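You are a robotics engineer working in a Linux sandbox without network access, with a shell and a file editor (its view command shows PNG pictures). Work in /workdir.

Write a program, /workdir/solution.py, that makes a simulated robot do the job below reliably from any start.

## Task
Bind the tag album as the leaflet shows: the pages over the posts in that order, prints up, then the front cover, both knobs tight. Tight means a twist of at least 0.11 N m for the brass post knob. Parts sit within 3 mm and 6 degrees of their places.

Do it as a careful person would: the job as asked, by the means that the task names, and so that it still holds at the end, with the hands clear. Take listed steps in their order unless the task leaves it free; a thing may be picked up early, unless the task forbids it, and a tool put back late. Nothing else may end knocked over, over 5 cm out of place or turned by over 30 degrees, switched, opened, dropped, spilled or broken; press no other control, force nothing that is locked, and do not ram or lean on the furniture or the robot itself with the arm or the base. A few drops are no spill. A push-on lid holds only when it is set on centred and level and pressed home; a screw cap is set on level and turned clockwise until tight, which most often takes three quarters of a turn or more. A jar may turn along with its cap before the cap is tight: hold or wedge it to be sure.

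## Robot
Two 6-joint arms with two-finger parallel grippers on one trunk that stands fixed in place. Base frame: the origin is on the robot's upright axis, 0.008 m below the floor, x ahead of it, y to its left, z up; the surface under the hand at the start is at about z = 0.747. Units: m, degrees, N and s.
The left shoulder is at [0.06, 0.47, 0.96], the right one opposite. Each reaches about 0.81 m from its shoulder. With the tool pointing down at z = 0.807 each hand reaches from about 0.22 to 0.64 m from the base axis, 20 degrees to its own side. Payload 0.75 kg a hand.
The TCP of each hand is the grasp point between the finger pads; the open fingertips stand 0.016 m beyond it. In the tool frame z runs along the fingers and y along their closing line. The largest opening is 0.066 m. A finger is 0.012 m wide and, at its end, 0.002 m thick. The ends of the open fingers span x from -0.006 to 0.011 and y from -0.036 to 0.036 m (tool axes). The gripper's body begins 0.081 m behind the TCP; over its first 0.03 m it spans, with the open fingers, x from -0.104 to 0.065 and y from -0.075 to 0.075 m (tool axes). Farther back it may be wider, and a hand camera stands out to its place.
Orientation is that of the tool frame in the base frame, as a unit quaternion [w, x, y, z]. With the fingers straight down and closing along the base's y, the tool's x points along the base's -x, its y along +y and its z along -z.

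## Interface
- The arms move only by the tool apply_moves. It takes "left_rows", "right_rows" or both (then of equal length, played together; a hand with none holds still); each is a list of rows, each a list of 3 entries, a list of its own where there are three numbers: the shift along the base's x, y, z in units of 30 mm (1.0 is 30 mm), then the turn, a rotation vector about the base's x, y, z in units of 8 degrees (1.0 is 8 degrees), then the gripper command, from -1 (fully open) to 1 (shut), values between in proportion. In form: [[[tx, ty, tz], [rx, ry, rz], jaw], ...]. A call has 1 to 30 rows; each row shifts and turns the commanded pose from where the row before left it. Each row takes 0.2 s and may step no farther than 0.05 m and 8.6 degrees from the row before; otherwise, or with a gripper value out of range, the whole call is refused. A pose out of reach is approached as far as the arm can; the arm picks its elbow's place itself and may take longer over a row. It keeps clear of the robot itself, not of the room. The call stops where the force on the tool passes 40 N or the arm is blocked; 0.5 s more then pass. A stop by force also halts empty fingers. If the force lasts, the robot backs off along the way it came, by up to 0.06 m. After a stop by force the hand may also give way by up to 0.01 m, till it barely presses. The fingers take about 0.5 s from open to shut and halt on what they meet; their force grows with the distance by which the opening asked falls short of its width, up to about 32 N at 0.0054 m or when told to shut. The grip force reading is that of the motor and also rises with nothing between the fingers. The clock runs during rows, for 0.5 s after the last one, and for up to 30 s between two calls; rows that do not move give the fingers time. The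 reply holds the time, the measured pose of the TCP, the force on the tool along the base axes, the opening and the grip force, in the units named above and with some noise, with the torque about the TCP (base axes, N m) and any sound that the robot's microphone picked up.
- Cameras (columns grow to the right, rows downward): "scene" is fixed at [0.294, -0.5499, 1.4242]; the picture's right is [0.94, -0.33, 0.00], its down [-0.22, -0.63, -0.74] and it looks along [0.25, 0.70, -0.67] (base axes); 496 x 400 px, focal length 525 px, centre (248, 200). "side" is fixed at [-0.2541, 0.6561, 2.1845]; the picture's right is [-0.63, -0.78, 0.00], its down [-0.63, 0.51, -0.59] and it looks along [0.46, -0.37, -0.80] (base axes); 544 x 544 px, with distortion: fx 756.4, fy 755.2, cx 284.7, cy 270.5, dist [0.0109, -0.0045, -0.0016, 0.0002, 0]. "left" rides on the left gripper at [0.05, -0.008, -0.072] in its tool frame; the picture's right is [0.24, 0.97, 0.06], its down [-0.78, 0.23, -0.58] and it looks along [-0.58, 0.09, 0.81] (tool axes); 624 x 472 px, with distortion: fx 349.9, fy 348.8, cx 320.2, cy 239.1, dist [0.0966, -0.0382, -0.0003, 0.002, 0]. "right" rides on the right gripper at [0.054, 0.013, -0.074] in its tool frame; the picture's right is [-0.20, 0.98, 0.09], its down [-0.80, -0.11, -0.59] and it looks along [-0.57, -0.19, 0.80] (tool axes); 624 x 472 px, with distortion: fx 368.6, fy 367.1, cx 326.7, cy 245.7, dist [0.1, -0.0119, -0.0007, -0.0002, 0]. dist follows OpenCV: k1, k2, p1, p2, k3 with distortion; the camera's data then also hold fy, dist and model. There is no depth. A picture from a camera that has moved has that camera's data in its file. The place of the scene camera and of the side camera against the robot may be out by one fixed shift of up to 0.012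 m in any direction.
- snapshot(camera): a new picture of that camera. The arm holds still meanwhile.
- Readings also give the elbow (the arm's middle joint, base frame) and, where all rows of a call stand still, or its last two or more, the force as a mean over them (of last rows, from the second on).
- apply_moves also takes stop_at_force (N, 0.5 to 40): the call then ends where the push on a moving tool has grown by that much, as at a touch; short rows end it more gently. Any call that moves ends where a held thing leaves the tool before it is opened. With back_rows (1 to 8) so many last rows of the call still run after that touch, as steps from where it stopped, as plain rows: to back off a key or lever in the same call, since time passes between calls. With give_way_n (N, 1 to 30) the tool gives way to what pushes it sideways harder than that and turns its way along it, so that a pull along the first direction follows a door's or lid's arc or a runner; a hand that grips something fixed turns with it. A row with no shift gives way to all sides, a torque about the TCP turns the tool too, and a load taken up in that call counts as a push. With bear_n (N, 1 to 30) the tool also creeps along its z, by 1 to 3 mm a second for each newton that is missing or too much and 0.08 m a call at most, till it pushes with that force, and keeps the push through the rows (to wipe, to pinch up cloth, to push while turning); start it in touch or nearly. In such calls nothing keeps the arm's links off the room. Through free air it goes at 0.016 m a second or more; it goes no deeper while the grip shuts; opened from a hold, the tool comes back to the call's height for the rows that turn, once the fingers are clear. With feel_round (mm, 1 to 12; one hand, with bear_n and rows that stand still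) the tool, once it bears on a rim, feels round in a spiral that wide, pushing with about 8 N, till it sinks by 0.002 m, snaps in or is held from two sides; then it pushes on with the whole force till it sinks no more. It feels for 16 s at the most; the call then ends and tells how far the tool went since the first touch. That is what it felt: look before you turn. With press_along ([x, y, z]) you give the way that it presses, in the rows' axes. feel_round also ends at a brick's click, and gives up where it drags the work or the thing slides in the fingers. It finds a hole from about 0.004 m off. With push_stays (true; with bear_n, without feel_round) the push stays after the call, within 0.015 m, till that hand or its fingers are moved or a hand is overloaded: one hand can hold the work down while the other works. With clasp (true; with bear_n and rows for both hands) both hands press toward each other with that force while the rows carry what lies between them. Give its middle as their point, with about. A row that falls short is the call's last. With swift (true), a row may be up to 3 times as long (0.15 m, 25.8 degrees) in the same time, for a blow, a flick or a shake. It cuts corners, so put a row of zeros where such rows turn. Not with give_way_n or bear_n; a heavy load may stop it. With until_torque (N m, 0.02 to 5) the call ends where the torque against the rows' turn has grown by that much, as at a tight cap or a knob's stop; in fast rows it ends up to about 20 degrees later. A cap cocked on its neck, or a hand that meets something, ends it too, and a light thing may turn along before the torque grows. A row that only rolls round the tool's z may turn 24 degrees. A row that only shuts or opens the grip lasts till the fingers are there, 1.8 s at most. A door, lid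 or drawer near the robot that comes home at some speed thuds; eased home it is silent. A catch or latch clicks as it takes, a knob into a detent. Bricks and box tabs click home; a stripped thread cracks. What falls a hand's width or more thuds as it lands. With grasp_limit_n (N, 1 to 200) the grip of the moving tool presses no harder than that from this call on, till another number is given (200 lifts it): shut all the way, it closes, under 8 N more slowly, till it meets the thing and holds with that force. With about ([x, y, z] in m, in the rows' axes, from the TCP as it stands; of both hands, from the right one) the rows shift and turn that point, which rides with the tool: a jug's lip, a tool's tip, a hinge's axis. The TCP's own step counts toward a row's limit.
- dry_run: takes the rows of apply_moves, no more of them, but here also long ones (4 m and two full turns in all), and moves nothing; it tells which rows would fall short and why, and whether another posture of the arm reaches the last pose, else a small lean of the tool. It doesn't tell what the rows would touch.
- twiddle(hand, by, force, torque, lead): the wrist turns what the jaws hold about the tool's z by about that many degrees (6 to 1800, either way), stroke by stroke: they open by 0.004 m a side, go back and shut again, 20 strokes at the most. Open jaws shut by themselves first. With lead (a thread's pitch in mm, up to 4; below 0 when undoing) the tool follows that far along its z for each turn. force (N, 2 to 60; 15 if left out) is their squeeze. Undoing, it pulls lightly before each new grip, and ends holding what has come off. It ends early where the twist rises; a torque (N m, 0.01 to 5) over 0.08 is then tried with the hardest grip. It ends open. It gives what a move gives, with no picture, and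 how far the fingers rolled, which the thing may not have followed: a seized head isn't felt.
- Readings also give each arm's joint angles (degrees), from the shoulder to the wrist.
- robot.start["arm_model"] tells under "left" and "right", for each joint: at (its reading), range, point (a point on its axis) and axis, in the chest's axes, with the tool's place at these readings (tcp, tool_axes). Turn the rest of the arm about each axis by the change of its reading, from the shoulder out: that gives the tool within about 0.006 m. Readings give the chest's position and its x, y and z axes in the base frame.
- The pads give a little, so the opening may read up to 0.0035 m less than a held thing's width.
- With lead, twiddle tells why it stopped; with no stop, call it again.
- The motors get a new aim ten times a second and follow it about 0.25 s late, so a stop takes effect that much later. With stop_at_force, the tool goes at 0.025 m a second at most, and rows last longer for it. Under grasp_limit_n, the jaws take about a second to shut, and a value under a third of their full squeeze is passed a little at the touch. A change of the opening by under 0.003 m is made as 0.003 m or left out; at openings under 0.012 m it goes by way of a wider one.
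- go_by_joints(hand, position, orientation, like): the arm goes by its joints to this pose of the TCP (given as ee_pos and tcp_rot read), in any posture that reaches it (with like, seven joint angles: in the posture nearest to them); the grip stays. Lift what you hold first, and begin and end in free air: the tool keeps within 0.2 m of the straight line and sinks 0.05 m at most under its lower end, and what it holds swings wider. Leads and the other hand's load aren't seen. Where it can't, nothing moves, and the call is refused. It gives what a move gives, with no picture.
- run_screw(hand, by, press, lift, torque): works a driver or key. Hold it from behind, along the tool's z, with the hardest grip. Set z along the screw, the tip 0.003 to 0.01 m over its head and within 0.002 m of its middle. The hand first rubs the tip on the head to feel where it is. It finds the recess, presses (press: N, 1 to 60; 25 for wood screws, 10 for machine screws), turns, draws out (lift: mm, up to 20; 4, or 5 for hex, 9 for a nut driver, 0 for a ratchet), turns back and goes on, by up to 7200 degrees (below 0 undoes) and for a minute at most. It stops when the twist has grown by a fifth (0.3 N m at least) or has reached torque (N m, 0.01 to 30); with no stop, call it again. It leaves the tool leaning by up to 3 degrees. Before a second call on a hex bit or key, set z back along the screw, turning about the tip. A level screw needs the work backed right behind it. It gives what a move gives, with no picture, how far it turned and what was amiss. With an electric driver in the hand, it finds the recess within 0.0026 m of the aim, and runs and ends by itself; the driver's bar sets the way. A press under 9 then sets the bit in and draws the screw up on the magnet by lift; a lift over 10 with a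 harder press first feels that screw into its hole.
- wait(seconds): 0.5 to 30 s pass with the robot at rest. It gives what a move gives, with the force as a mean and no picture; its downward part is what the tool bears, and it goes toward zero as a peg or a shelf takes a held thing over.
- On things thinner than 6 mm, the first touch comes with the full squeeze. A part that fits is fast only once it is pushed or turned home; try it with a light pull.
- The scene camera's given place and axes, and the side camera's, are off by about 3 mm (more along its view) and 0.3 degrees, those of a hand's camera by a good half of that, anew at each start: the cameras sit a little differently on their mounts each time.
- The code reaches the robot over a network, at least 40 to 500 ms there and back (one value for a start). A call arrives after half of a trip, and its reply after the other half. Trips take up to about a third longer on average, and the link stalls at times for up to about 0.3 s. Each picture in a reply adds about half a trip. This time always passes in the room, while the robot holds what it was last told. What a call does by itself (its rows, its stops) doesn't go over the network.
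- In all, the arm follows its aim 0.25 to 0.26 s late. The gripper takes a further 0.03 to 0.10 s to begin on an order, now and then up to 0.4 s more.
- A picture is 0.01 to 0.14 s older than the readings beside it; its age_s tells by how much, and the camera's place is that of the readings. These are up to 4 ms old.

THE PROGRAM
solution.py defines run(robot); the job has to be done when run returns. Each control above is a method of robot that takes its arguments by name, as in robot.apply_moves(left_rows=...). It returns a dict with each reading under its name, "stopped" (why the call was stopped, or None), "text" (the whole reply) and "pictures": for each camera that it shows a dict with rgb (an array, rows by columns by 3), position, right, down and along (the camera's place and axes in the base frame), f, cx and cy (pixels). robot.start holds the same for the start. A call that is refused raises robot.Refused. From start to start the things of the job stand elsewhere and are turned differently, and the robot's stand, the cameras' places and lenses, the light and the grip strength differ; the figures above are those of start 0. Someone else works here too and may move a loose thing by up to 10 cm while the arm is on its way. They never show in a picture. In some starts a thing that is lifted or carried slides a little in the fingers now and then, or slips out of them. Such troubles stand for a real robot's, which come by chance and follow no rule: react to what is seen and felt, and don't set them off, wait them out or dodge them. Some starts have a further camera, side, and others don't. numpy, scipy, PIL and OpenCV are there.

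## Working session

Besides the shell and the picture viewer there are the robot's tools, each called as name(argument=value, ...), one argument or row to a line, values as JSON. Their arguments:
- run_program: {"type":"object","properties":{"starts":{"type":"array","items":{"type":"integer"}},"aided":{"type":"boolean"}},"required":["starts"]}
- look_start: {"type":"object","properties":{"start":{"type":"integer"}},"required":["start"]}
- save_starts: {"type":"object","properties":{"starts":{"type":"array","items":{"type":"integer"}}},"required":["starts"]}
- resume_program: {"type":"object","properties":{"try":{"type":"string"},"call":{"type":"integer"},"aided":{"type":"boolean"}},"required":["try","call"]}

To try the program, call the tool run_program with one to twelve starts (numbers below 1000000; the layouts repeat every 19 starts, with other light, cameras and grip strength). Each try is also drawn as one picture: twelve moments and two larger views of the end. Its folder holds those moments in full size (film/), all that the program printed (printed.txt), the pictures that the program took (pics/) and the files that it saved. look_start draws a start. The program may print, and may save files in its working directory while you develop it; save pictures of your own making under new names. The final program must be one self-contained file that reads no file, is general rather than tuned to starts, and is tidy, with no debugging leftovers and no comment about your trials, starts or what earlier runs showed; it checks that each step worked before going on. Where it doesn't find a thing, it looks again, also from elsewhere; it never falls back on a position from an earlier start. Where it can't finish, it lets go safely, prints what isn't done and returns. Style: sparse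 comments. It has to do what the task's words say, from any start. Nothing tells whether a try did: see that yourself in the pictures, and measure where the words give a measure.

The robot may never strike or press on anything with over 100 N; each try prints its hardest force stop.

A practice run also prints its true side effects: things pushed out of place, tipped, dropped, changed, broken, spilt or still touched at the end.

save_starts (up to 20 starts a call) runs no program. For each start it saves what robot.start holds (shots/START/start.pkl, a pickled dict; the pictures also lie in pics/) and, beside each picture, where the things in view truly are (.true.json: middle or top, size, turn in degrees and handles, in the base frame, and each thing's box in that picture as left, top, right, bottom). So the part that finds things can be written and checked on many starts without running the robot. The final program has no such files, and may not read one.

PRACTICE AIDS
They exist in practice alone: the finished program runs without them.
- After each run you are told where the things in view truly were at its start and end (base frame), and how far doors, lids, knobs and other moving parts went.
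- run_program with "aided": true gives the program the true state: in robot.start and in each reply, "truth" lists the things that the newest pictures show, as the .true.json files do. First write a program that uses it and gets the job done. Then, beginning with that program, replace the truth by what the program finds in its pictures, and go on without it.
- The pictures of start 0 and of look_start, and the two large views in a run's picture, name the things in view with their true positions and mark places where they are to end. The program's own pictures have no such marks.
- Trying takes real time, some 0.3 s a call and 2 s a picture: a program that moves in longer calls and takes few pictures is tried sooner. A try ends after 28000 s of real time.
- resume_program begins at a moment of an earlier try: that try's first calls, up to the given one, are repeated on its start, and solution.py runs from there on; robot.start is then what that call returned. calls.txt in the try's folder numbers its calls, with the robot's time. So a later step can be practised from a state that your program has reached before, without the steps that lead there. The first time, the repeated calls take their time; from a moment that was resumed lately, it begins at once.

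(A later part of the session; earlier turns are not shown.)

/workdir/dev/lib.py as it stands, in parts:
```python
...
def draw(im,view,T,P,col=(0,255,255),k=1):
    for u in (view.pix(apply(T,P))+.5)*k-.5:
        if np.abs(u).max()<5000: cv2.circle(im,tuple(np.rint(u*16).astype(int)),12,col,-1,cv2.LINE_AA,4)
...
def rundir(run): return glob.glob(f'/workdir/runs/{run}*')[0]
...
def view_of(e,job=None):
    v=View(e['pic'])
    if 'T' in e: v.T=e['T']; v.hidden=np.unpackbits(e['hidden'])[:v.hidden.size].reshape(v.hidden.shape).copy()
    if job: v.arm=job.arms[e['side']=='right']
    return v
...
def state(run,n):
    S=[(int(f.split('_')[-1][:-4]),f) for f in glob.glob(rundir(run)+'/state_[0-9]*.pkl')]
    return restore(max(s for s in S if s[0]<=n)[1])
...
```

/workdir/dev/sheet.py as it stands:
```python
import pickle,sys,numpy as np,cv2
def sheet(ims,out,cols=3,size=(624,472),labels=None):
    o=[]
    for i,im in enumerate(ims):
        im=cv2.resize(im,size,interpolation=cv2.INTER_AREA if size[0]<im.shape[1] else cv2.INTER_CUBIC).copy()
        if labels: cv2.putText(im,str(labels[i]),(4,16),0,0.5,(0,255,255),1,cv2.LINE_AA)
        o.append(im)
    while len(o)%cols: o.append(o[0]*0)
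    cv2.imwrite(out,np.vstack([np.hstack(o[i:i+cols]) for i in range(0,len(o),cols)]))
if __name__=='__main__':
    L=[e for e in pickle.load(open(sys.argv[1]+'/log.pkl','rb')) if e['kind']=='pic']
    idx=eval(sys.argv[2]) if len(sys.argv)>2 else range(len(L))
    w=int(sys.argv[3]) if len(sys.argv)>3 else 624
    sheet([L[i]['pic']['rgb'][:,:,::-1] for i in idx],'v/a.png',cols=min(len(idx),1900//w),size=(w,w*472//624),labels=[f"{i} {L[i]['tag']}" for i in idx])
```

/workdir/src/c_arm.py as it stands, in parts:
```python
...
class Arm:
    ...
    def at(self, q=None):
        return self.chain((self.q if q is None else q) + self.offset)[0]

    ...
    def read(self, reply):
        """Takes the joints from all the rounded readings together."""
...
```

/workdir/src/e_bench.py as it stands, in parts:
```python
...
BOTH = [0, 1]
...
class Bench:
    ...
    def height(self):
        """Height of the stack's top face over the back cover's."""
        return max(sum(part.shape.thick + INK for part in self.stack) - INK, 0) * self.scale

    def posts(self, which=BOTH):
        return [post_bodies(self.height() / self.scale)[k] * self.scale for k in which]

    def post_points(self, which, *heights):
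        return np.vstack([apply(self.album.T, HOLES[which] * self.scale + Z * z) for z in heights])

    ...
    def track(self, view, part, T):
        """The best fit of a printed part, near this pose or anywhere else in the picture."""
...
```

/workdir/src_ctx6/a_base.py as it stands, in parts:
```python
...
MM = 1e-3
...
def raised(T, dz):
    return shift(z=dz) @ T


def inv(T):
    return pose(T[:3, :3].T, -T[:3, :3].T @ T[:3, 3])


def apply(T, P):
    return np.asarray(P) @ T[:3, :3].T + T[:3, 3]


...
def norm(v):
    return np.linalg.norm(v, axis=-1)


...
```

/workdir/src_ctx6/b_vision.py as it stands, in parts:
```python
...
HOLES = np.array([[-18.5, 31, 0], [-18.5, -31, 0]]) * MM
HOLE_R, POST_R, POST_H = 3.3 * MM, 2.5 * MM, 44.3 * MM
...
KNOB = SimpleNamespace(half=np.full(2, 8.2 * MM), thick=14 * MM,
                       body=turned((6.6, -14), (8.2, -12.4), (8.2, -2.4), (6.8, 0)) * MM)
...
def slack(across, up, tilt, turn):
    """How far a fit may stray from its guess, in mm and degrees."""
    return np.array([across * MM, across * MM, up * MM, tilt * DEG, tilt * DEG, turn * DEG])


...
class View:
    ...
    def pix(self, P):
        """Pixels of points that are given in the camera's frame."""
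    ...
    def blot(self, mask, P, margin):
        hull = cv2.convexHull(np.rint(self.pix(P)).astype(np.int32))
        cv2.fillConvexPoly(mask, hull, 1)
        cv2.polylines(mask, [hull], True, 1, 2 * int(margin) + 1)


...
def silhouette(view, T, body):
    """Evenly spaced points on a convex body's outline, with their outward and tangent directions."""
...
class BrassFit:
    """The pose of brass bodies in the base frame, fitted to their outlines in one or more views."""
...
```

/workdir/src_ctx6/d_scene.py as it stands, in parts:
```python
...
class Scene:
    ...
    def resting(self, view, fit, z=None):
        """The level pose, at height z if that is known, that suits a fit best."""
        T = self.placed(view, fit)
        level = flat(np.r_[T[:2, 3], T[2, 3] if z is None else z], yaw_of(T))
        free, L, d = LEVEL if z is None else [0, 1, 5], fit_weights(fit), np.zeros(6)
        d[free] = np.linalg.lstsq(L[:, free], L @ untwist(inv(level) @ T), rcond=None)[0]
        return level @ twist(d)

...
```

View /workdir/v/b.png

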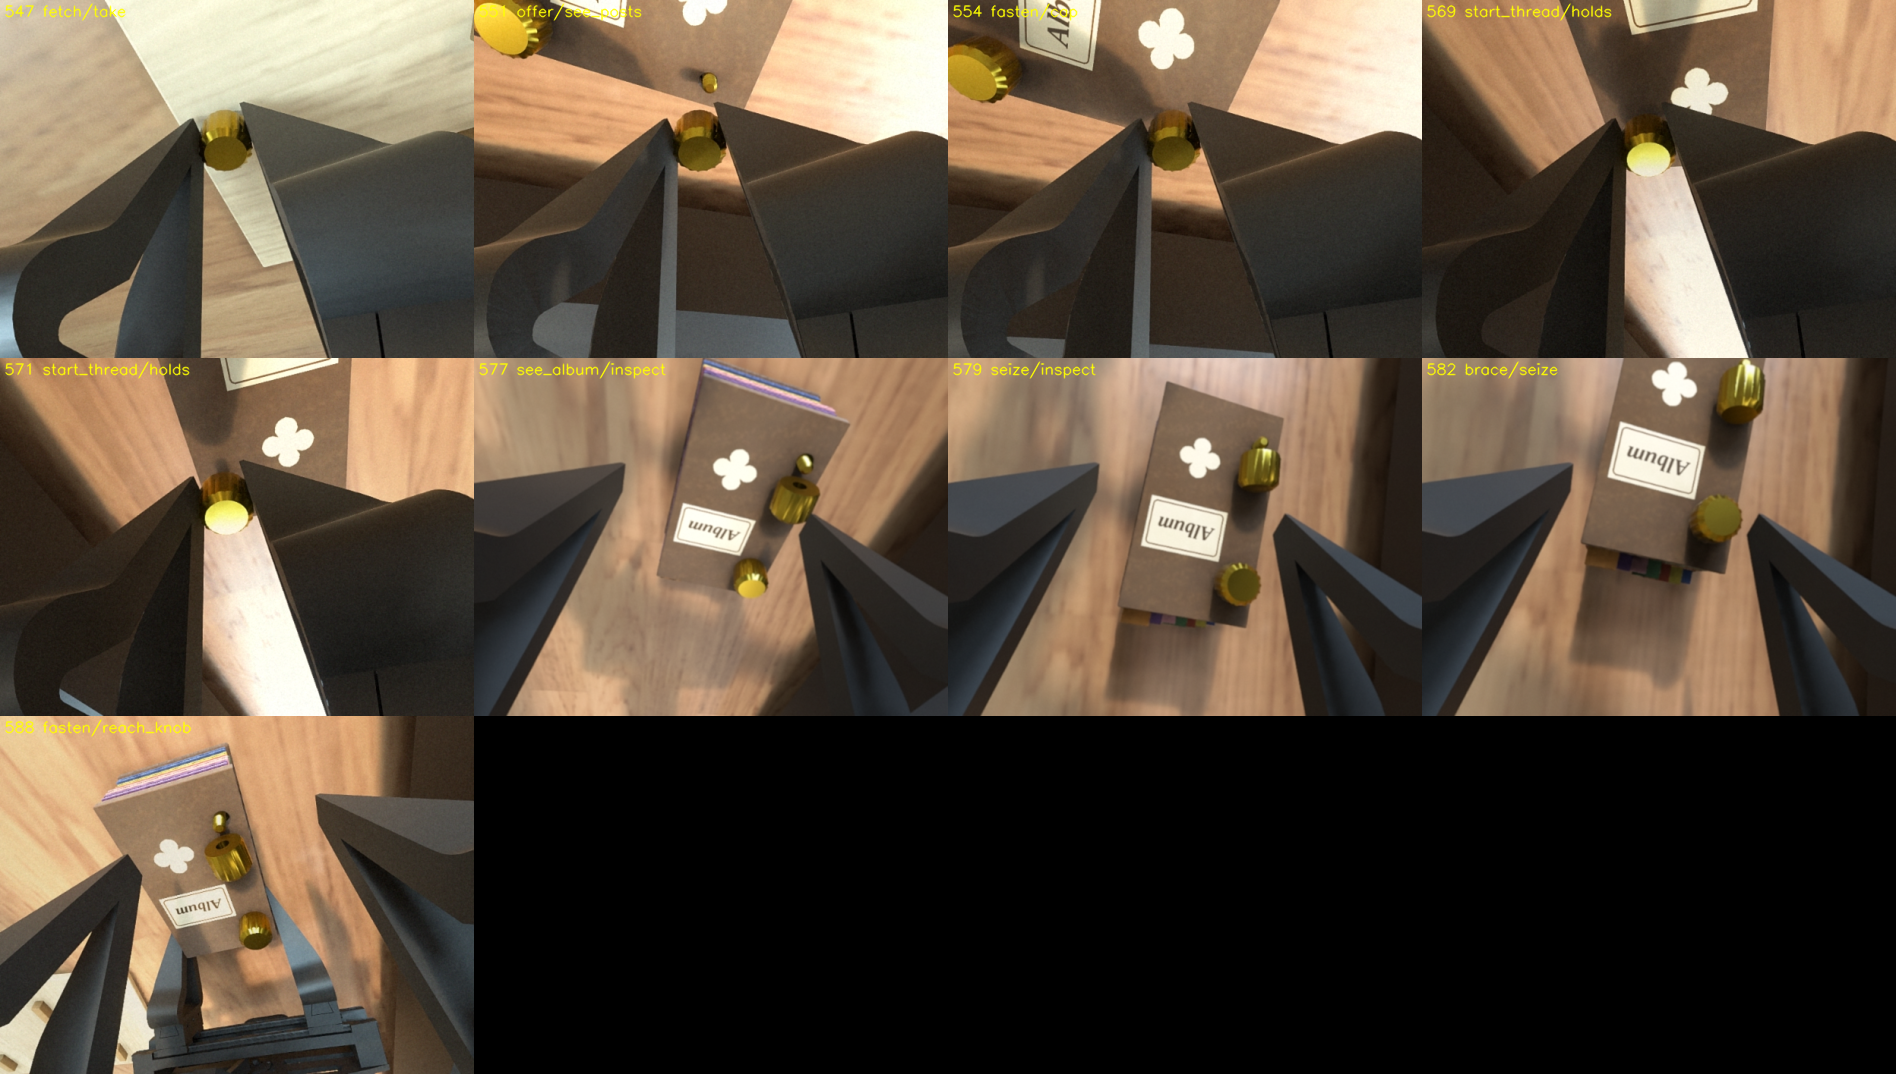

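View /workdir/v/a.png

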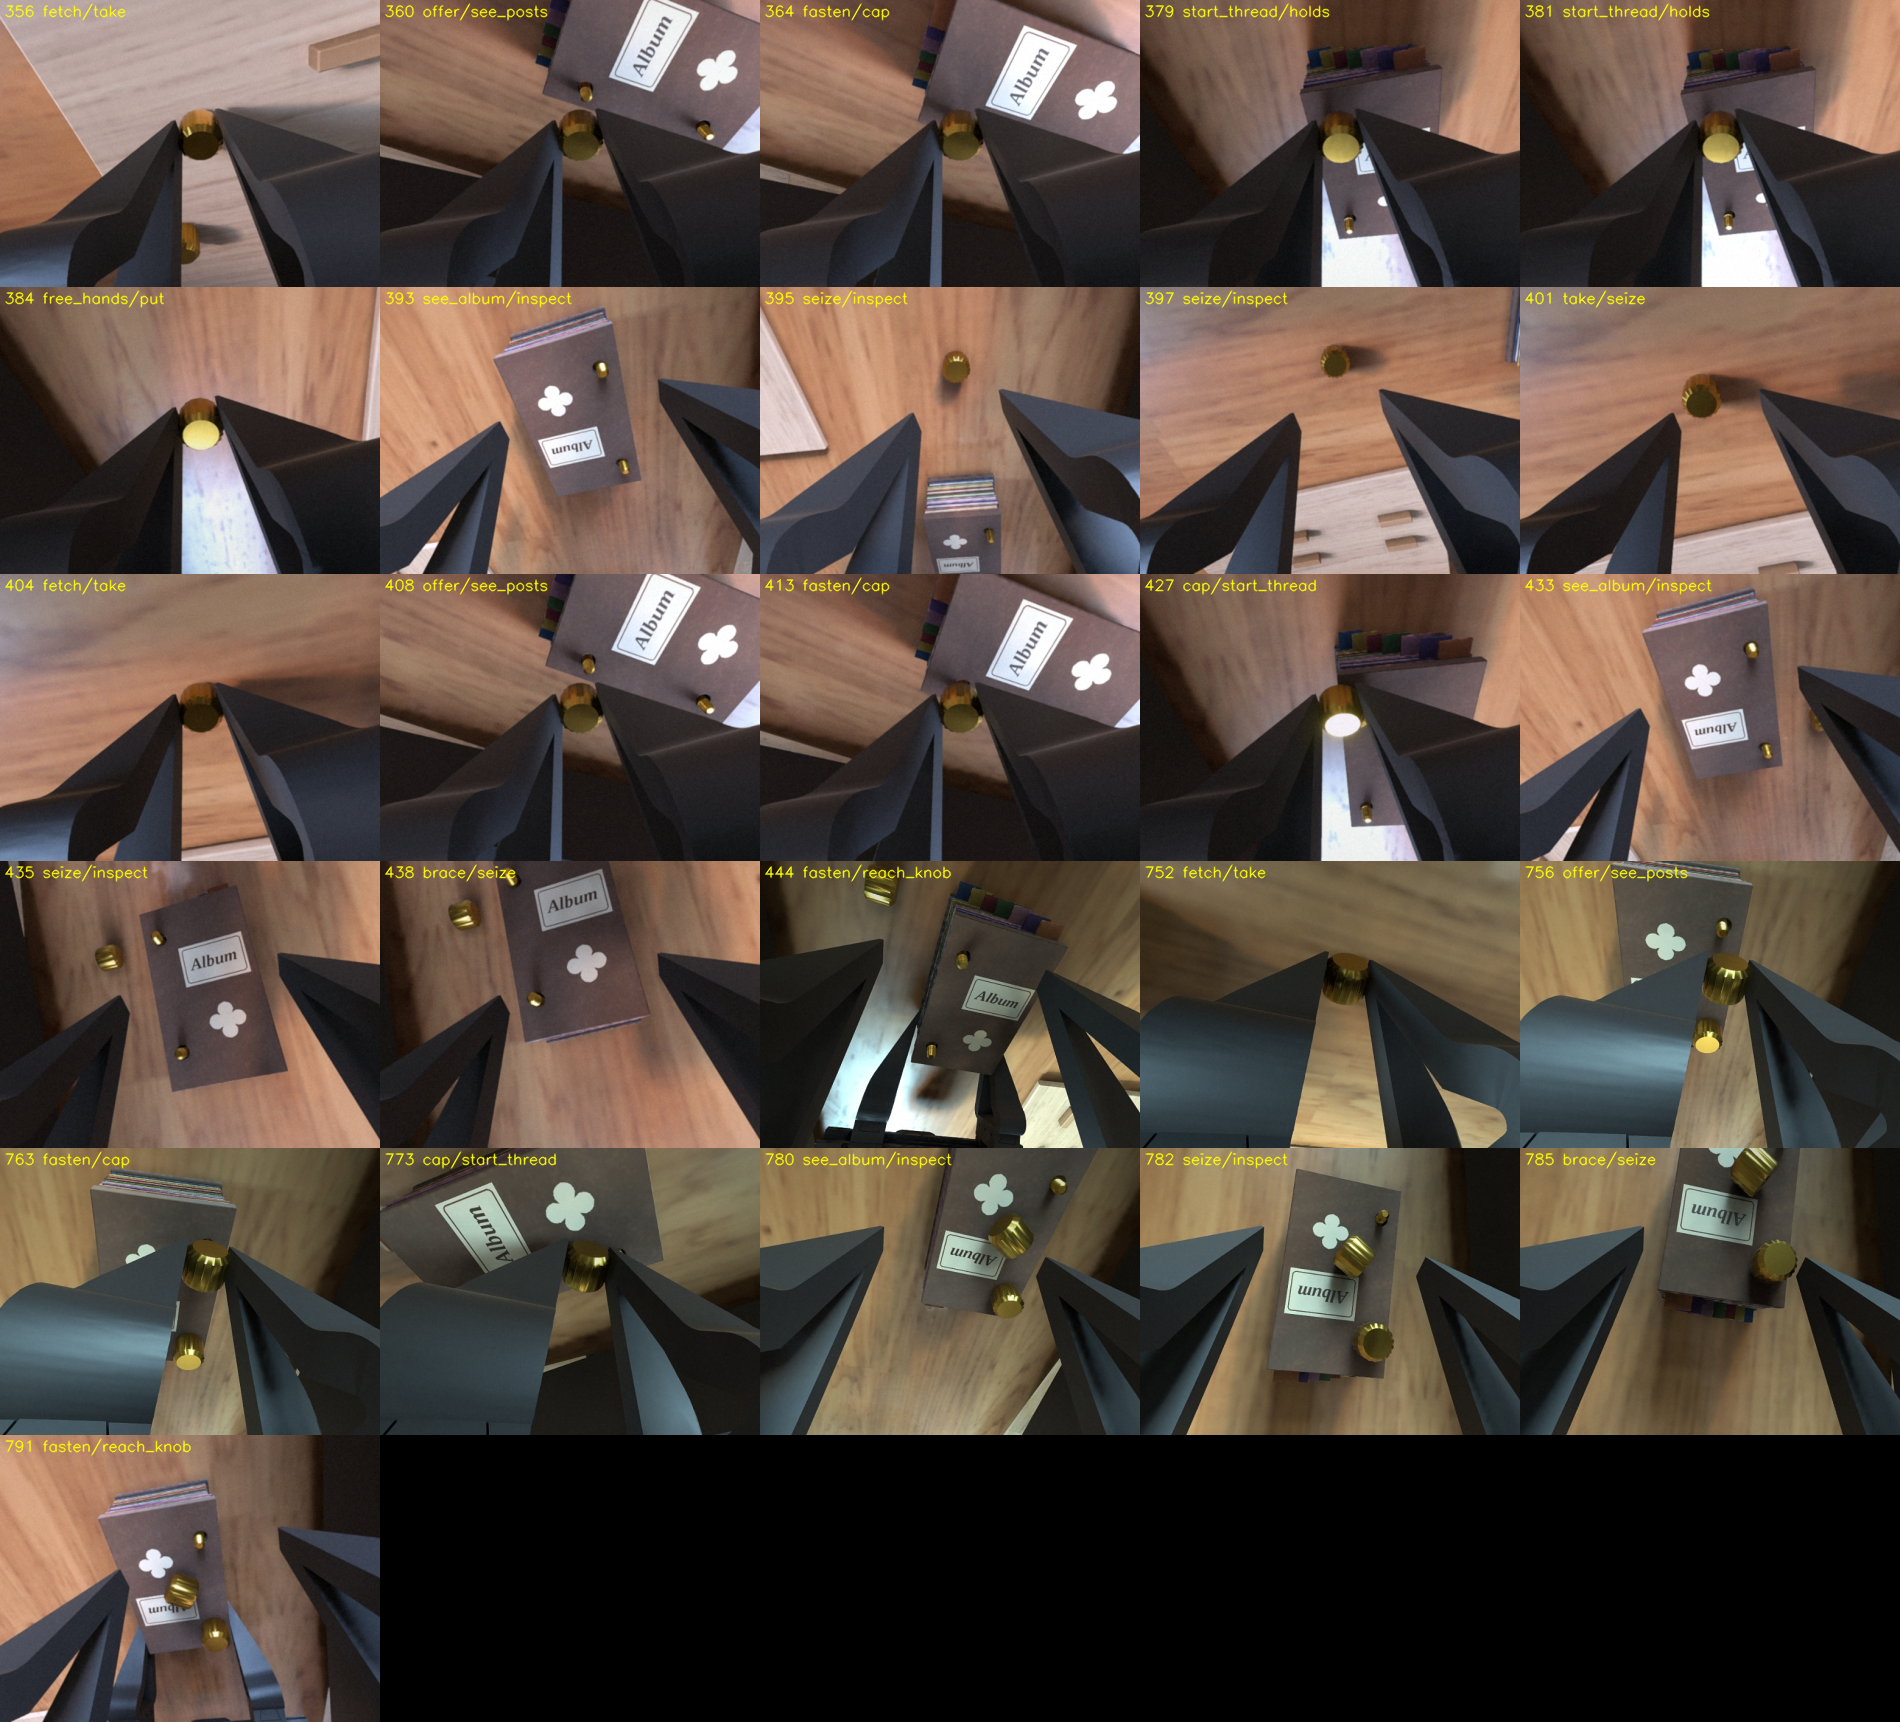

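```bash
cd /workdir; cat > dev/t61.py <<'X'
exec(open('/workdir/dev/lib.py').read())
import os
D=[]
for run in ['034_start13','034_start15','035_start1004','035_start1005','035_start1006','035_start1007','036_start1008','036_start1009','036_start1011','036_start1012']:
    L=pickle.load(open(rundir(run)+'/log.pkl','rb'))
    A=[e for e in L if e['kind']=='pic']
    for i,e in enumerate(A):
        if 'fasten/cap' in e['tag']:
            j=i
            while 'fetch/take' not in A[j]['tag']: j-=1
            seq=A[j-3:i+2]
            moves=[m for m in L if m['kind']=='apply_moves' and e['n']<m['n']<=e['n']+20]
            D.append((run,seq,moves))
pickle.dump(D,open('/workdir/dev/caps.pkl','wb')); print(len(D))
X
python3 dev/t61.py
cat > dev/t62.py <<'X'
exec(open('/workdir/dev/lib.py').read())
D=pickle.load(open('/workdir/dev/caps.pkl','rb'))
ims=[];tags=[]
for run,seq,moves in D:
    for e in seq:
        if e['pic']['rgb'].ndim<3: e['pic']['rgb']=cv2.imdecode(e['pic']['rgb'],1)
    e=seq[-2]; job=state(run,e['n']); s=job.scale
    v=view_of(e,job); T=e['hand']@e['held']
    out=[]
    for g in (seq[3],seq[-3],seq[-2]):
        vv=view_of(g,job)
        f=BrassFit([vv],[KNOB.body*s],g['hand']@e['held'],slack(3,0.1,0.1,0.1))
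        out.append(f'{(inv(g["hand"])@f.T)[:3,3]/MM} {f.hits} {f.swell:.1f}')
    print(run,e['n'],e['side'][0],e['held'][:3,3]/MM,*out)
    c=v.pix(apply(inv(v.T)@T,-Z*7*MM)).astype(int); k=3
    im=cv2.resize(v.rgb[:,:,::-1],None,fx=k,fy=k,interpolation=cv2.INTER_CUBIC)
    im=(255*(im/255.)**0.65).astype(np.uint8)
    draw(im,v,inv(v.T)@T,silhouette(v,inv(v.T)@T,KNOB.body*s)[0],(255,255,0),k)
    ims.append(im[(c[1]-52)*k:(c[1]+52)*k,(c[0]-52)*k:(c[0]+52)*k]); tags.append(f'{run[9:]} {e["n"]}')
sheet(ims,'/workdir/v/a.png',6,(312,312),tags)
X
python3 dev/t62.py
```

```text
25
034_start13 341 r [ 0.26 -0.02  6.04] [ 0.32 -0.35  6.04] [22] 0.0 [ 0.26 -0.28  6.03] [23] 0.4 [ 0.23 -0.27  6.03] [20] 0.3
034_start13 581 r [ 1.21 -0.03  4.03] [ 1.31 -0.38  4.03] [21] 0.0 [ 1.23 -0.46  4.02] [23] 0.3 [ 1.26 -0.36  4.03] [21] 0.3
034_start15 350 r [0.22 0.01 4.  ] [0.61 0.06 4.01] [12] -0.1 [0.2  0.19 4.  ] [20] 0.1 [0.17 0.23 4.  ] [20] 0.1
034_start15 600 r [1.1  0.01 4.56] [1.3  0.49 4.57] [10] -0.1 [0.97 0.45 4.56] [22] 0.1 [0.79 0.73 4.56] [20] 0.0
035_start1004 379 r [-0.03  0.01  3.52] [0.17 0.23 3.52] [19] -0.0 [-0.01  0.1   3.51] [19] 0.4 [-0.06  0.17  3.51] [19] 0.3
035_start1004 637 r [1.19 0.01 3.1 ] [1.32 0.12 3.09] [20] 0.2 [1.19 0.   3.09] [20] 0.3 [ 1.23 -0.04  3.09] [18] 0.2
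035_start1005 462 r [ 0.64 -0.01  2.41] [ 0.63 -0.18  2.41] [17] 0.0 [ 0.67 -0.11  2.4 ] [15] 0.2 [0.55 0.03 2.4 ] [17] 0.2
035_start1005 685 r [0.59 0.   4.41] [ 0.59 -0.04  4.41] [17] 0.1 [0.62 0.09 4.4 ] [15] 0.2 [0.81 0.81 4.4 ] [12] 0.0
035_start1006 367 r [0.23 0.02 4.88] [0.43 0.18 4.88] [23] -0.1 [0.2  0.2  4.87] [22] 0.2 [0.27 0.18 4.87] [17] 0.1
035_start1006 590 r [1.21 0.02 3.9 ] [1.39 0.17 3.9 ] [24] -0.0 [1.2  0.11 3.9 ] [20] 0.2 [1.2  0.37 3.9 ] [17] 0.1
035_start1007 326 r [0.94 0.01 5.19] [1.02 0.02 5.18] [22] 0.2 [0.94 0.08 5.18] [23] 0.3 [ 0.83 -0.    5.19] [19] 0.2
035_start1007 567 r [-1.02  0.01  4.49] [-0.92  0.12  4.48] [19] 0.4 [-1.01  0.1   4.48] [19] 0.4 [-1.03  0.01  4.48] [16] 0.3
036_start1008 418 r [1.3  0.02 6.5 ] [0.94 0.86 6.51] [20] -0.2 [1.35 1.09 6.5 ] [24] 0.1 [1.37 1.08 6.5 ] [23] 0.1
036_start1008 954 r [-0.83  0.02  3.79] [-0.7   0.83  3.78] [20] 0.3 [-0.94  0.92  3.78] [20] 0.3 [-0.92  0.98  3.78] [21] 0.3
036_start1009 307 r [-0.58  0.03  4.34] [-0.52  0.67  4.34] [21] 0.0 [-0.58  0.61  4.34] [20] 0.3 [-0.55  0.6   4.34] [21] 0.3
036_start1009 356 r [1.16 0.02 4.38] [1.31 0.63 4.38] [22] 0.3 [1.24 0.69 4.38] [16] 0.3 [1.16 0.74 4.38] [15] 0.2
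036_start1009 554 r [-1.23  0.02  3.21] [-1.2   0.67  3.2 ] [18] 0.2 [-1.21  0.52  3.2 ] [19] 0.3 [-1.23  0.55  3.2 ] [20] 0.3
036_start1011 351 r [1.66 0.01 7.12] [1.82 0.07 7.12] [19] 0.1 [1.67 0.11 7.12] [18] 0.3 [1.61 0.02 7.12] [18] 0.2
036_start1012 364 r [ 0.05 -0.02  3.7 ] [ 0.24 -0.34  3.7 ] [20] -0.1 [ 0.02 -0.43  3.69] [22] 0.2 [-0.01 -0.47  3.69] [20] 0.1
036_start1012 413 r [-0.33 -0.02  5.2 ] [-0.11 -0.14  5.2 ] [21] -0.1 [-0.28 -0.35  5.2 ] [21] 0.0 [-0.28 -0.43  5.2 ] [18] 0.0
036_start1012 481 r [-1.64 -0.03  3.93] [-1.48 -0.3   3.93] [21] -0.1 [-1.67 -0.6   3.93] [19] 0.2 [-1.68 -0.52  3.93] [22] 0.1
036_start1012 531 r [-0.53 -0.03  5.21] [-0.35 -0.26  5.21] [23] -0.0 [-0.57 -0.43  5.2 ] [24] 0.1 [-0.52 -0.48  5.2 ] [23] 0.1
036_start1012 763 l [0.46 0.   4.75] [ 0.32 -0.7   4.75] [13] 0.2 [0.32 0.47 4.75] [13] 0.3 [ 0.82 -0.22  4.75] [10] 0.0
036_start1012 846 r [-1.88 -0.    3.98] [-2.45 -0.77  3.98] [7] 0.0 [-2.21 -1.61  3.98] [8] -0.0 [-1.89 -0.74  3.98] [10] 0.0
036_start1012 913 r [-1.75 -0.    2.87] [-1.84 -0.12  2.86] [19] 0.3 [-1.79 -0.56  2.87] [18] 0.2 [-1.51 -0.41  2.87] [16] 0.3
```

View /workdir/v/a.png

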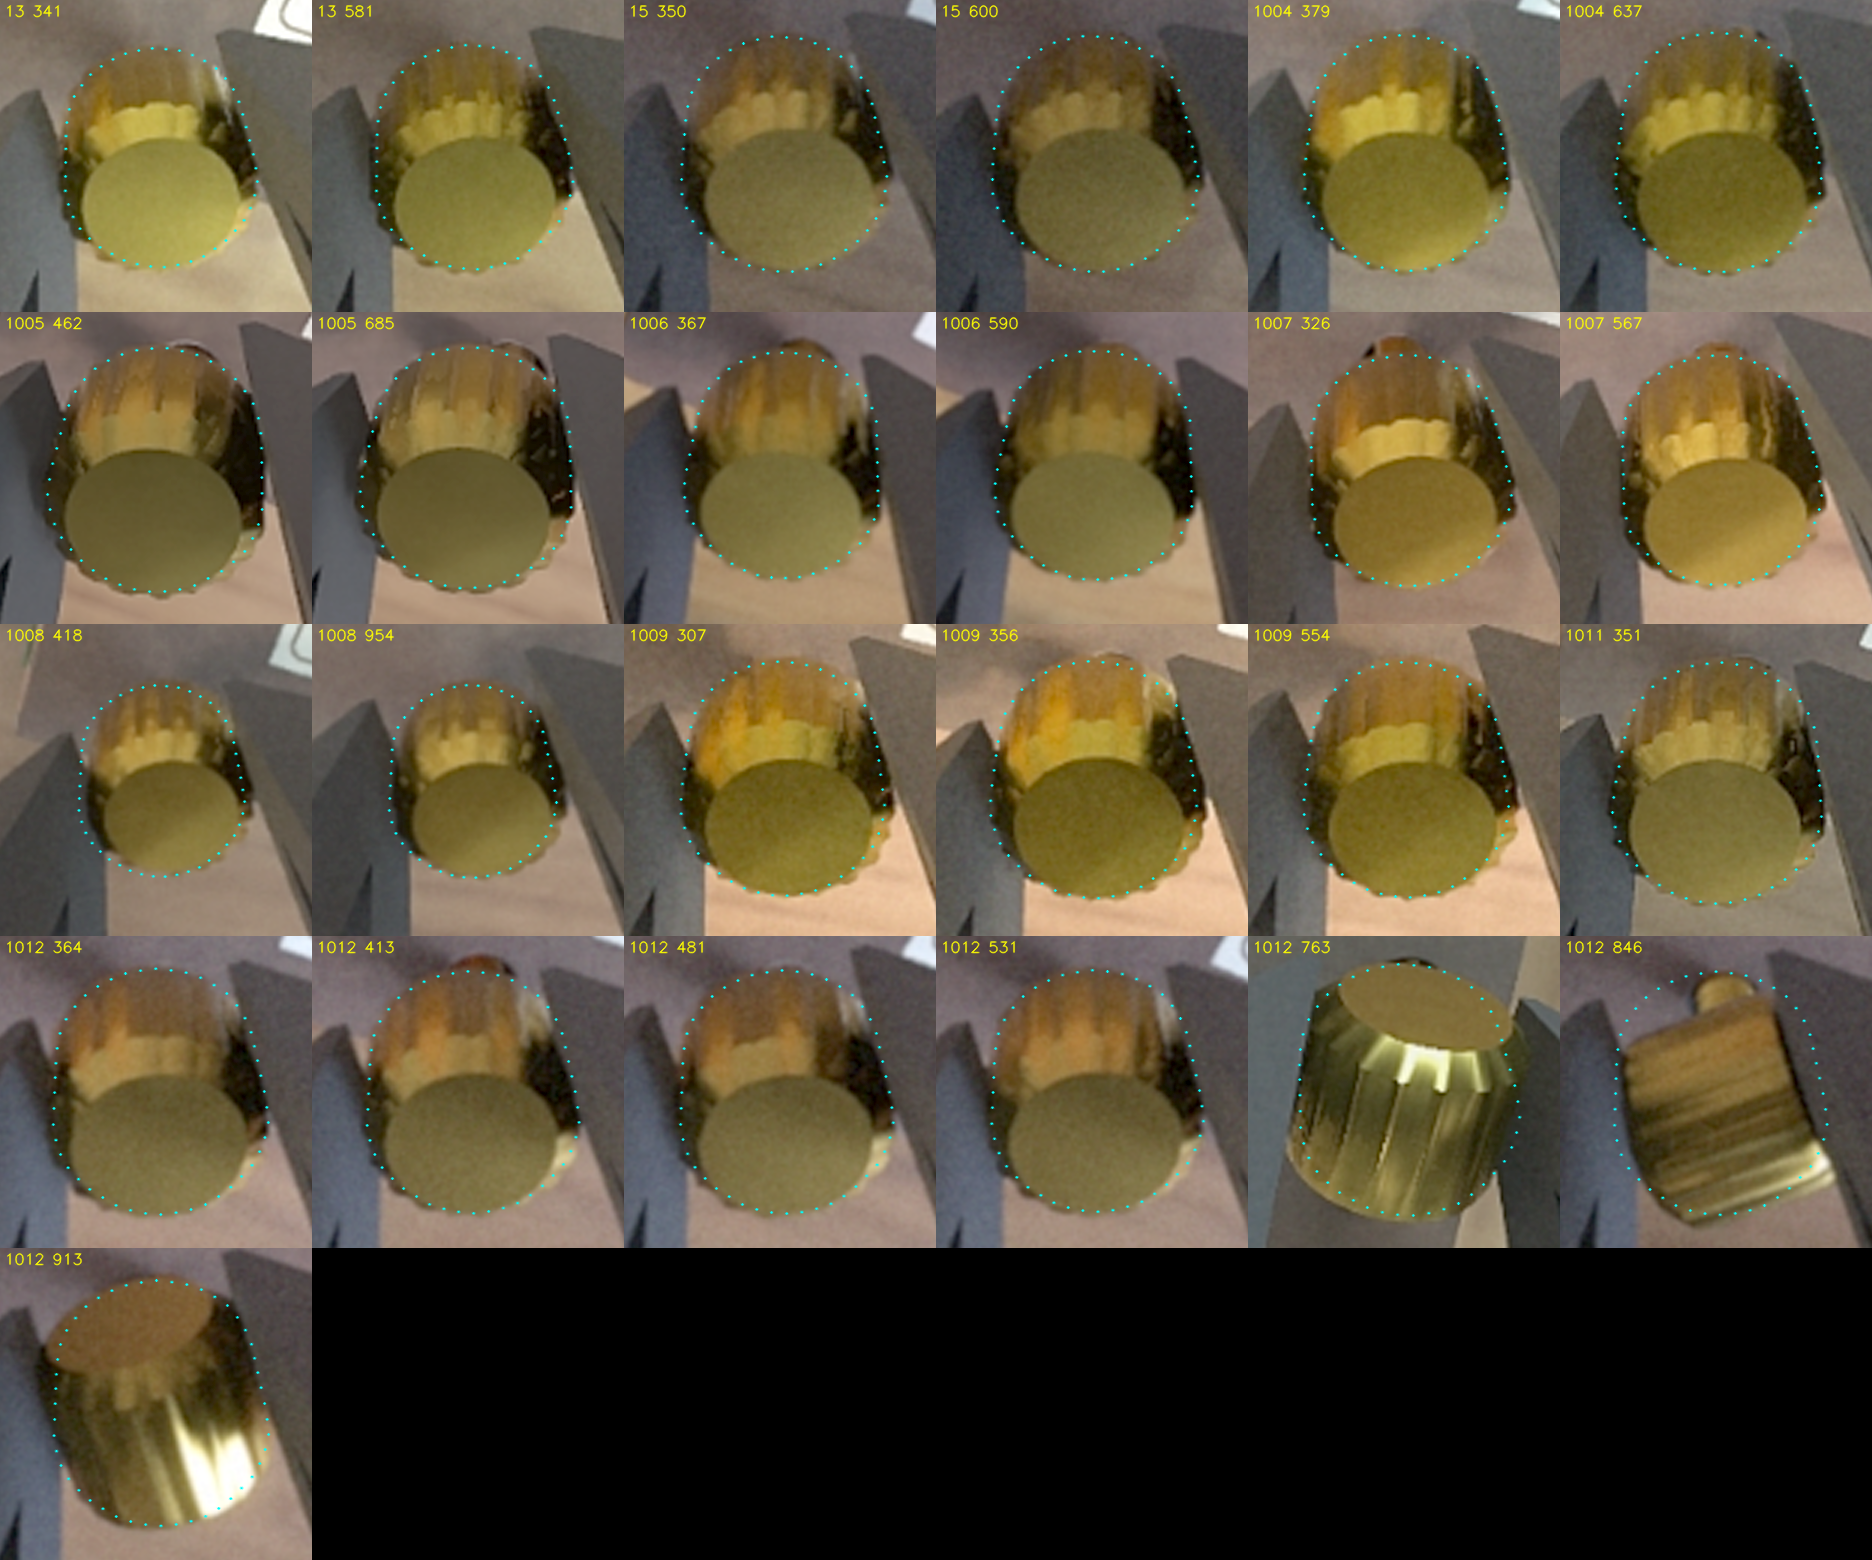

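```bash
cd /workdir; cat > dev/t63.py <<'X'
exec(open('/workdir/dev/lib.py').read())
D=pickle.load(open('/workdir/dev/caps.pkl','rb'))
ims=[];tags=[]
for run,seq,moves in D[:-3]:
    for e in seq:
        if e['pic']['rgb'].ndim<3: e['pic']['rgb']=cv2.imdecode(e['pic']['rgb'],1)
    e=seq[-2]; job=state(run,e['n']); s=job.scale; arm=job.arms[e['side']=='right']
    v=view_of(e,job); job.album.T=e['album']
    f=BrassFit([v],[KNOB.body*s],e['hand']@e['held'],slack(3,0.1,0.1,0.1)); held=inv(e['hand'])@f.T
    tips=job.post_points(BOTH,POST_H*s); k=int(np.argmin(norm(tips-e['hand'][:3,3]))); tip=tips[k]
    arm.read(moves[0]['r']); F=arm.at(); R=e['hand'][:3,:3]
    b=apply(F@held,-Z*KNOB.thick*s)
    cov=[]
    for g in (seq[-3],seq[-2]):
        vv=view_of(g,job); vv.blot(vv.hidden,apply(inv(g['eye'])@held,KNOB.body*s),3)
        fit=job.track(vv,job.front,raised(job.album.T,job.height()))
        if fit is None: cov.append(None); continue
        T=job.scene.resting(vv,fit); T2=job.scene.resting(vv,fit,job.album.T[2,3]+job.height())
        cov.append(np.r_[((apply(T2,HOLES[k]*s)-tip)@R)[:2]/MM,(T[2,3]-T2[2,3])/MM])
    print(run[4:].ljust(10),e['n'],'IN ' if b[2]<tip[2]-2.2*MM else '   ','miss(tool)',(b-tip)@R/MM,'heldz %.1f'%(held[2,3]/MM+14*s),'cover',*cov)
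    g=seq[-3]; v=view_of(g,job); c=v.pix(apply(inv(v.T),tip-Z*3*MM)).astype(int); K=5
    im=cv2.resize(v.rgb[:,:,::-1],None,fx=K,fy=K,interpolation=cv2.INTER_CUBIC); im=(255*(im/255.)**0.65).astype(np.uint8)
    T=inv(v.T)@job.album.T
    draw(im,v,T,silhouette(v,T,job.posts([k])[0])[0],(255,255,0),K)
    ims.append(im[(c[1]-28)*K:(c[1]+28)*K,(c[0]-28)*K:(c[0]+28)*K]); tags.append(f'{run[9:]} {e["n"]}')
sheet(ims,'/workdir/v/a.png',6,(280,280),tags)
X
python3 dev/t63.py
```

```text
start13    341 IN  miss(tool) [-0.35 -0.48  4.07] heldz 19.9 cover [-0.9  -0.8  -0.23] [-0.41 -0.63  0.16]
start13    581     miss(tool) [-0.95 -0.32 -0.05] heldz 17.9 cover [-0.71 -0.58  0.29] [-0.8  -0.39  0.2 ]
start15    350     miss(tool) [0.04 0.27 1.46] heldz 18.8 cover [-0.38  0.64  0.1 ] [-0.83  0.96 -0.13]
start15    600     miss(tool) [-1.07  0.86  1.82] heldz 19.3 cover [-0.74  0.34  0.33] [-0.99  0.43  0.43]
start1004  379 IN  miss(tool) [-1.29  0.61  3.74] heldz 18.3 cover [-0.86 -0.53 -0.82] [-1.21 -0.57 -0.43]
start1004  637     miss(tool) [-0.44 -0.23  1.99] heldz 17.9 cover [-0.36  1.09  0.94] [-0.29  0.94  1.29]
start1005  462 IN  miss(tool) [-0.85  0.32  3.56] heldz 16.3 cover [-0.77  0.13  0.59] [-0.71  0.04  0.38]
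start1005  685 IN  miss(tool) [-0.09  0.78  3.51] heldz 18.3 cover [-0.45  0.09  0.45] [-0.3   0.38  0.76]
start1006  367 IN  miss(tool) [-0.95  0.42  4.37] heldz 19.7 cover [-0.48 -0.08  0.09] [-0.92 -0.14 -0.08]
start1006  590 IN  miss(tool) [-0.98  0.83  3.73] heldz 18.7 cover [-0.91 -0.18  0.53] [-0.84 -0.2   0.28]
start1007  326 IN  miss(tool) [-0.78  0.07  5.1 ] heldz 18.8 cover [-0.44 -0.65 -1.7 ] [-0.57 -0.5  -1.2 ]
start1007  567 IN  miss(tool) [-0.8   0.8   5.32] heldz 18.1 cover [-1.02 -0.56 -0.92] [-1.04 -0.55 -1.15]
start1008  418     miss(tool) [0.26 0.57 1.37] heldz 20.0 cover [-0.52  0.69  0.04] [-0.71  0.76 -0.15]
start1008  954 IN  miss(tool) [-0.69  1.47  2.83] heldz 17.3 cover [-0.44 -0.32 -0.08] [-0.78 -0.1   0.53]
start1009  307     miss(tool) [ 0.34 -0.52  0.07] heldz 19.0 cover [-0.7  -0.3  -0.22] [-0.77 -0.27  0.02]
start1009  356 IN  miss(tool) [-1.52  0.74  3.94] heldz 19.0 cover [-0.4  -0.56 -0.01] [-0.88 -0.46 -0.08]
start1009  554     miss(tool) [ 1.02 -0.58  0.08] heldz 17.9 cover [-0.76 -0.62  0.51] [-0.77 -0.79  0.65]
start1011  351     miss(tool) [ 2.29 -1.92  0.05] heldz 20.7 cover [-0.91  0.3   0.43] [-1.16 -0.    0.25]
start1012  364     miss(tool) [ 0.89 -0.73 -0.65] heldz 18.4 cover [-0.24  0.47  1.53] [-0.31  0.62  1.31]
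start1012  413     miss(tool) [ 1.09 -1.3  -0.69] heldz 19.9 cover [-0.81  0.59  0.18] [-0.18  0.35  1.01]
start1012  481     miss(tool) [ 0.76 -0.3  -0.12] heldz 18.6 cover [-0.78  0.26  0.27] [-1.08  0.62 -0.94]
start1012  531     miss(tool) [ 0.35 -0.33  0.52] heldz 19.9 cover [-0.6  -0.37  0.67] [-0.17 -0.02  1.52]
```

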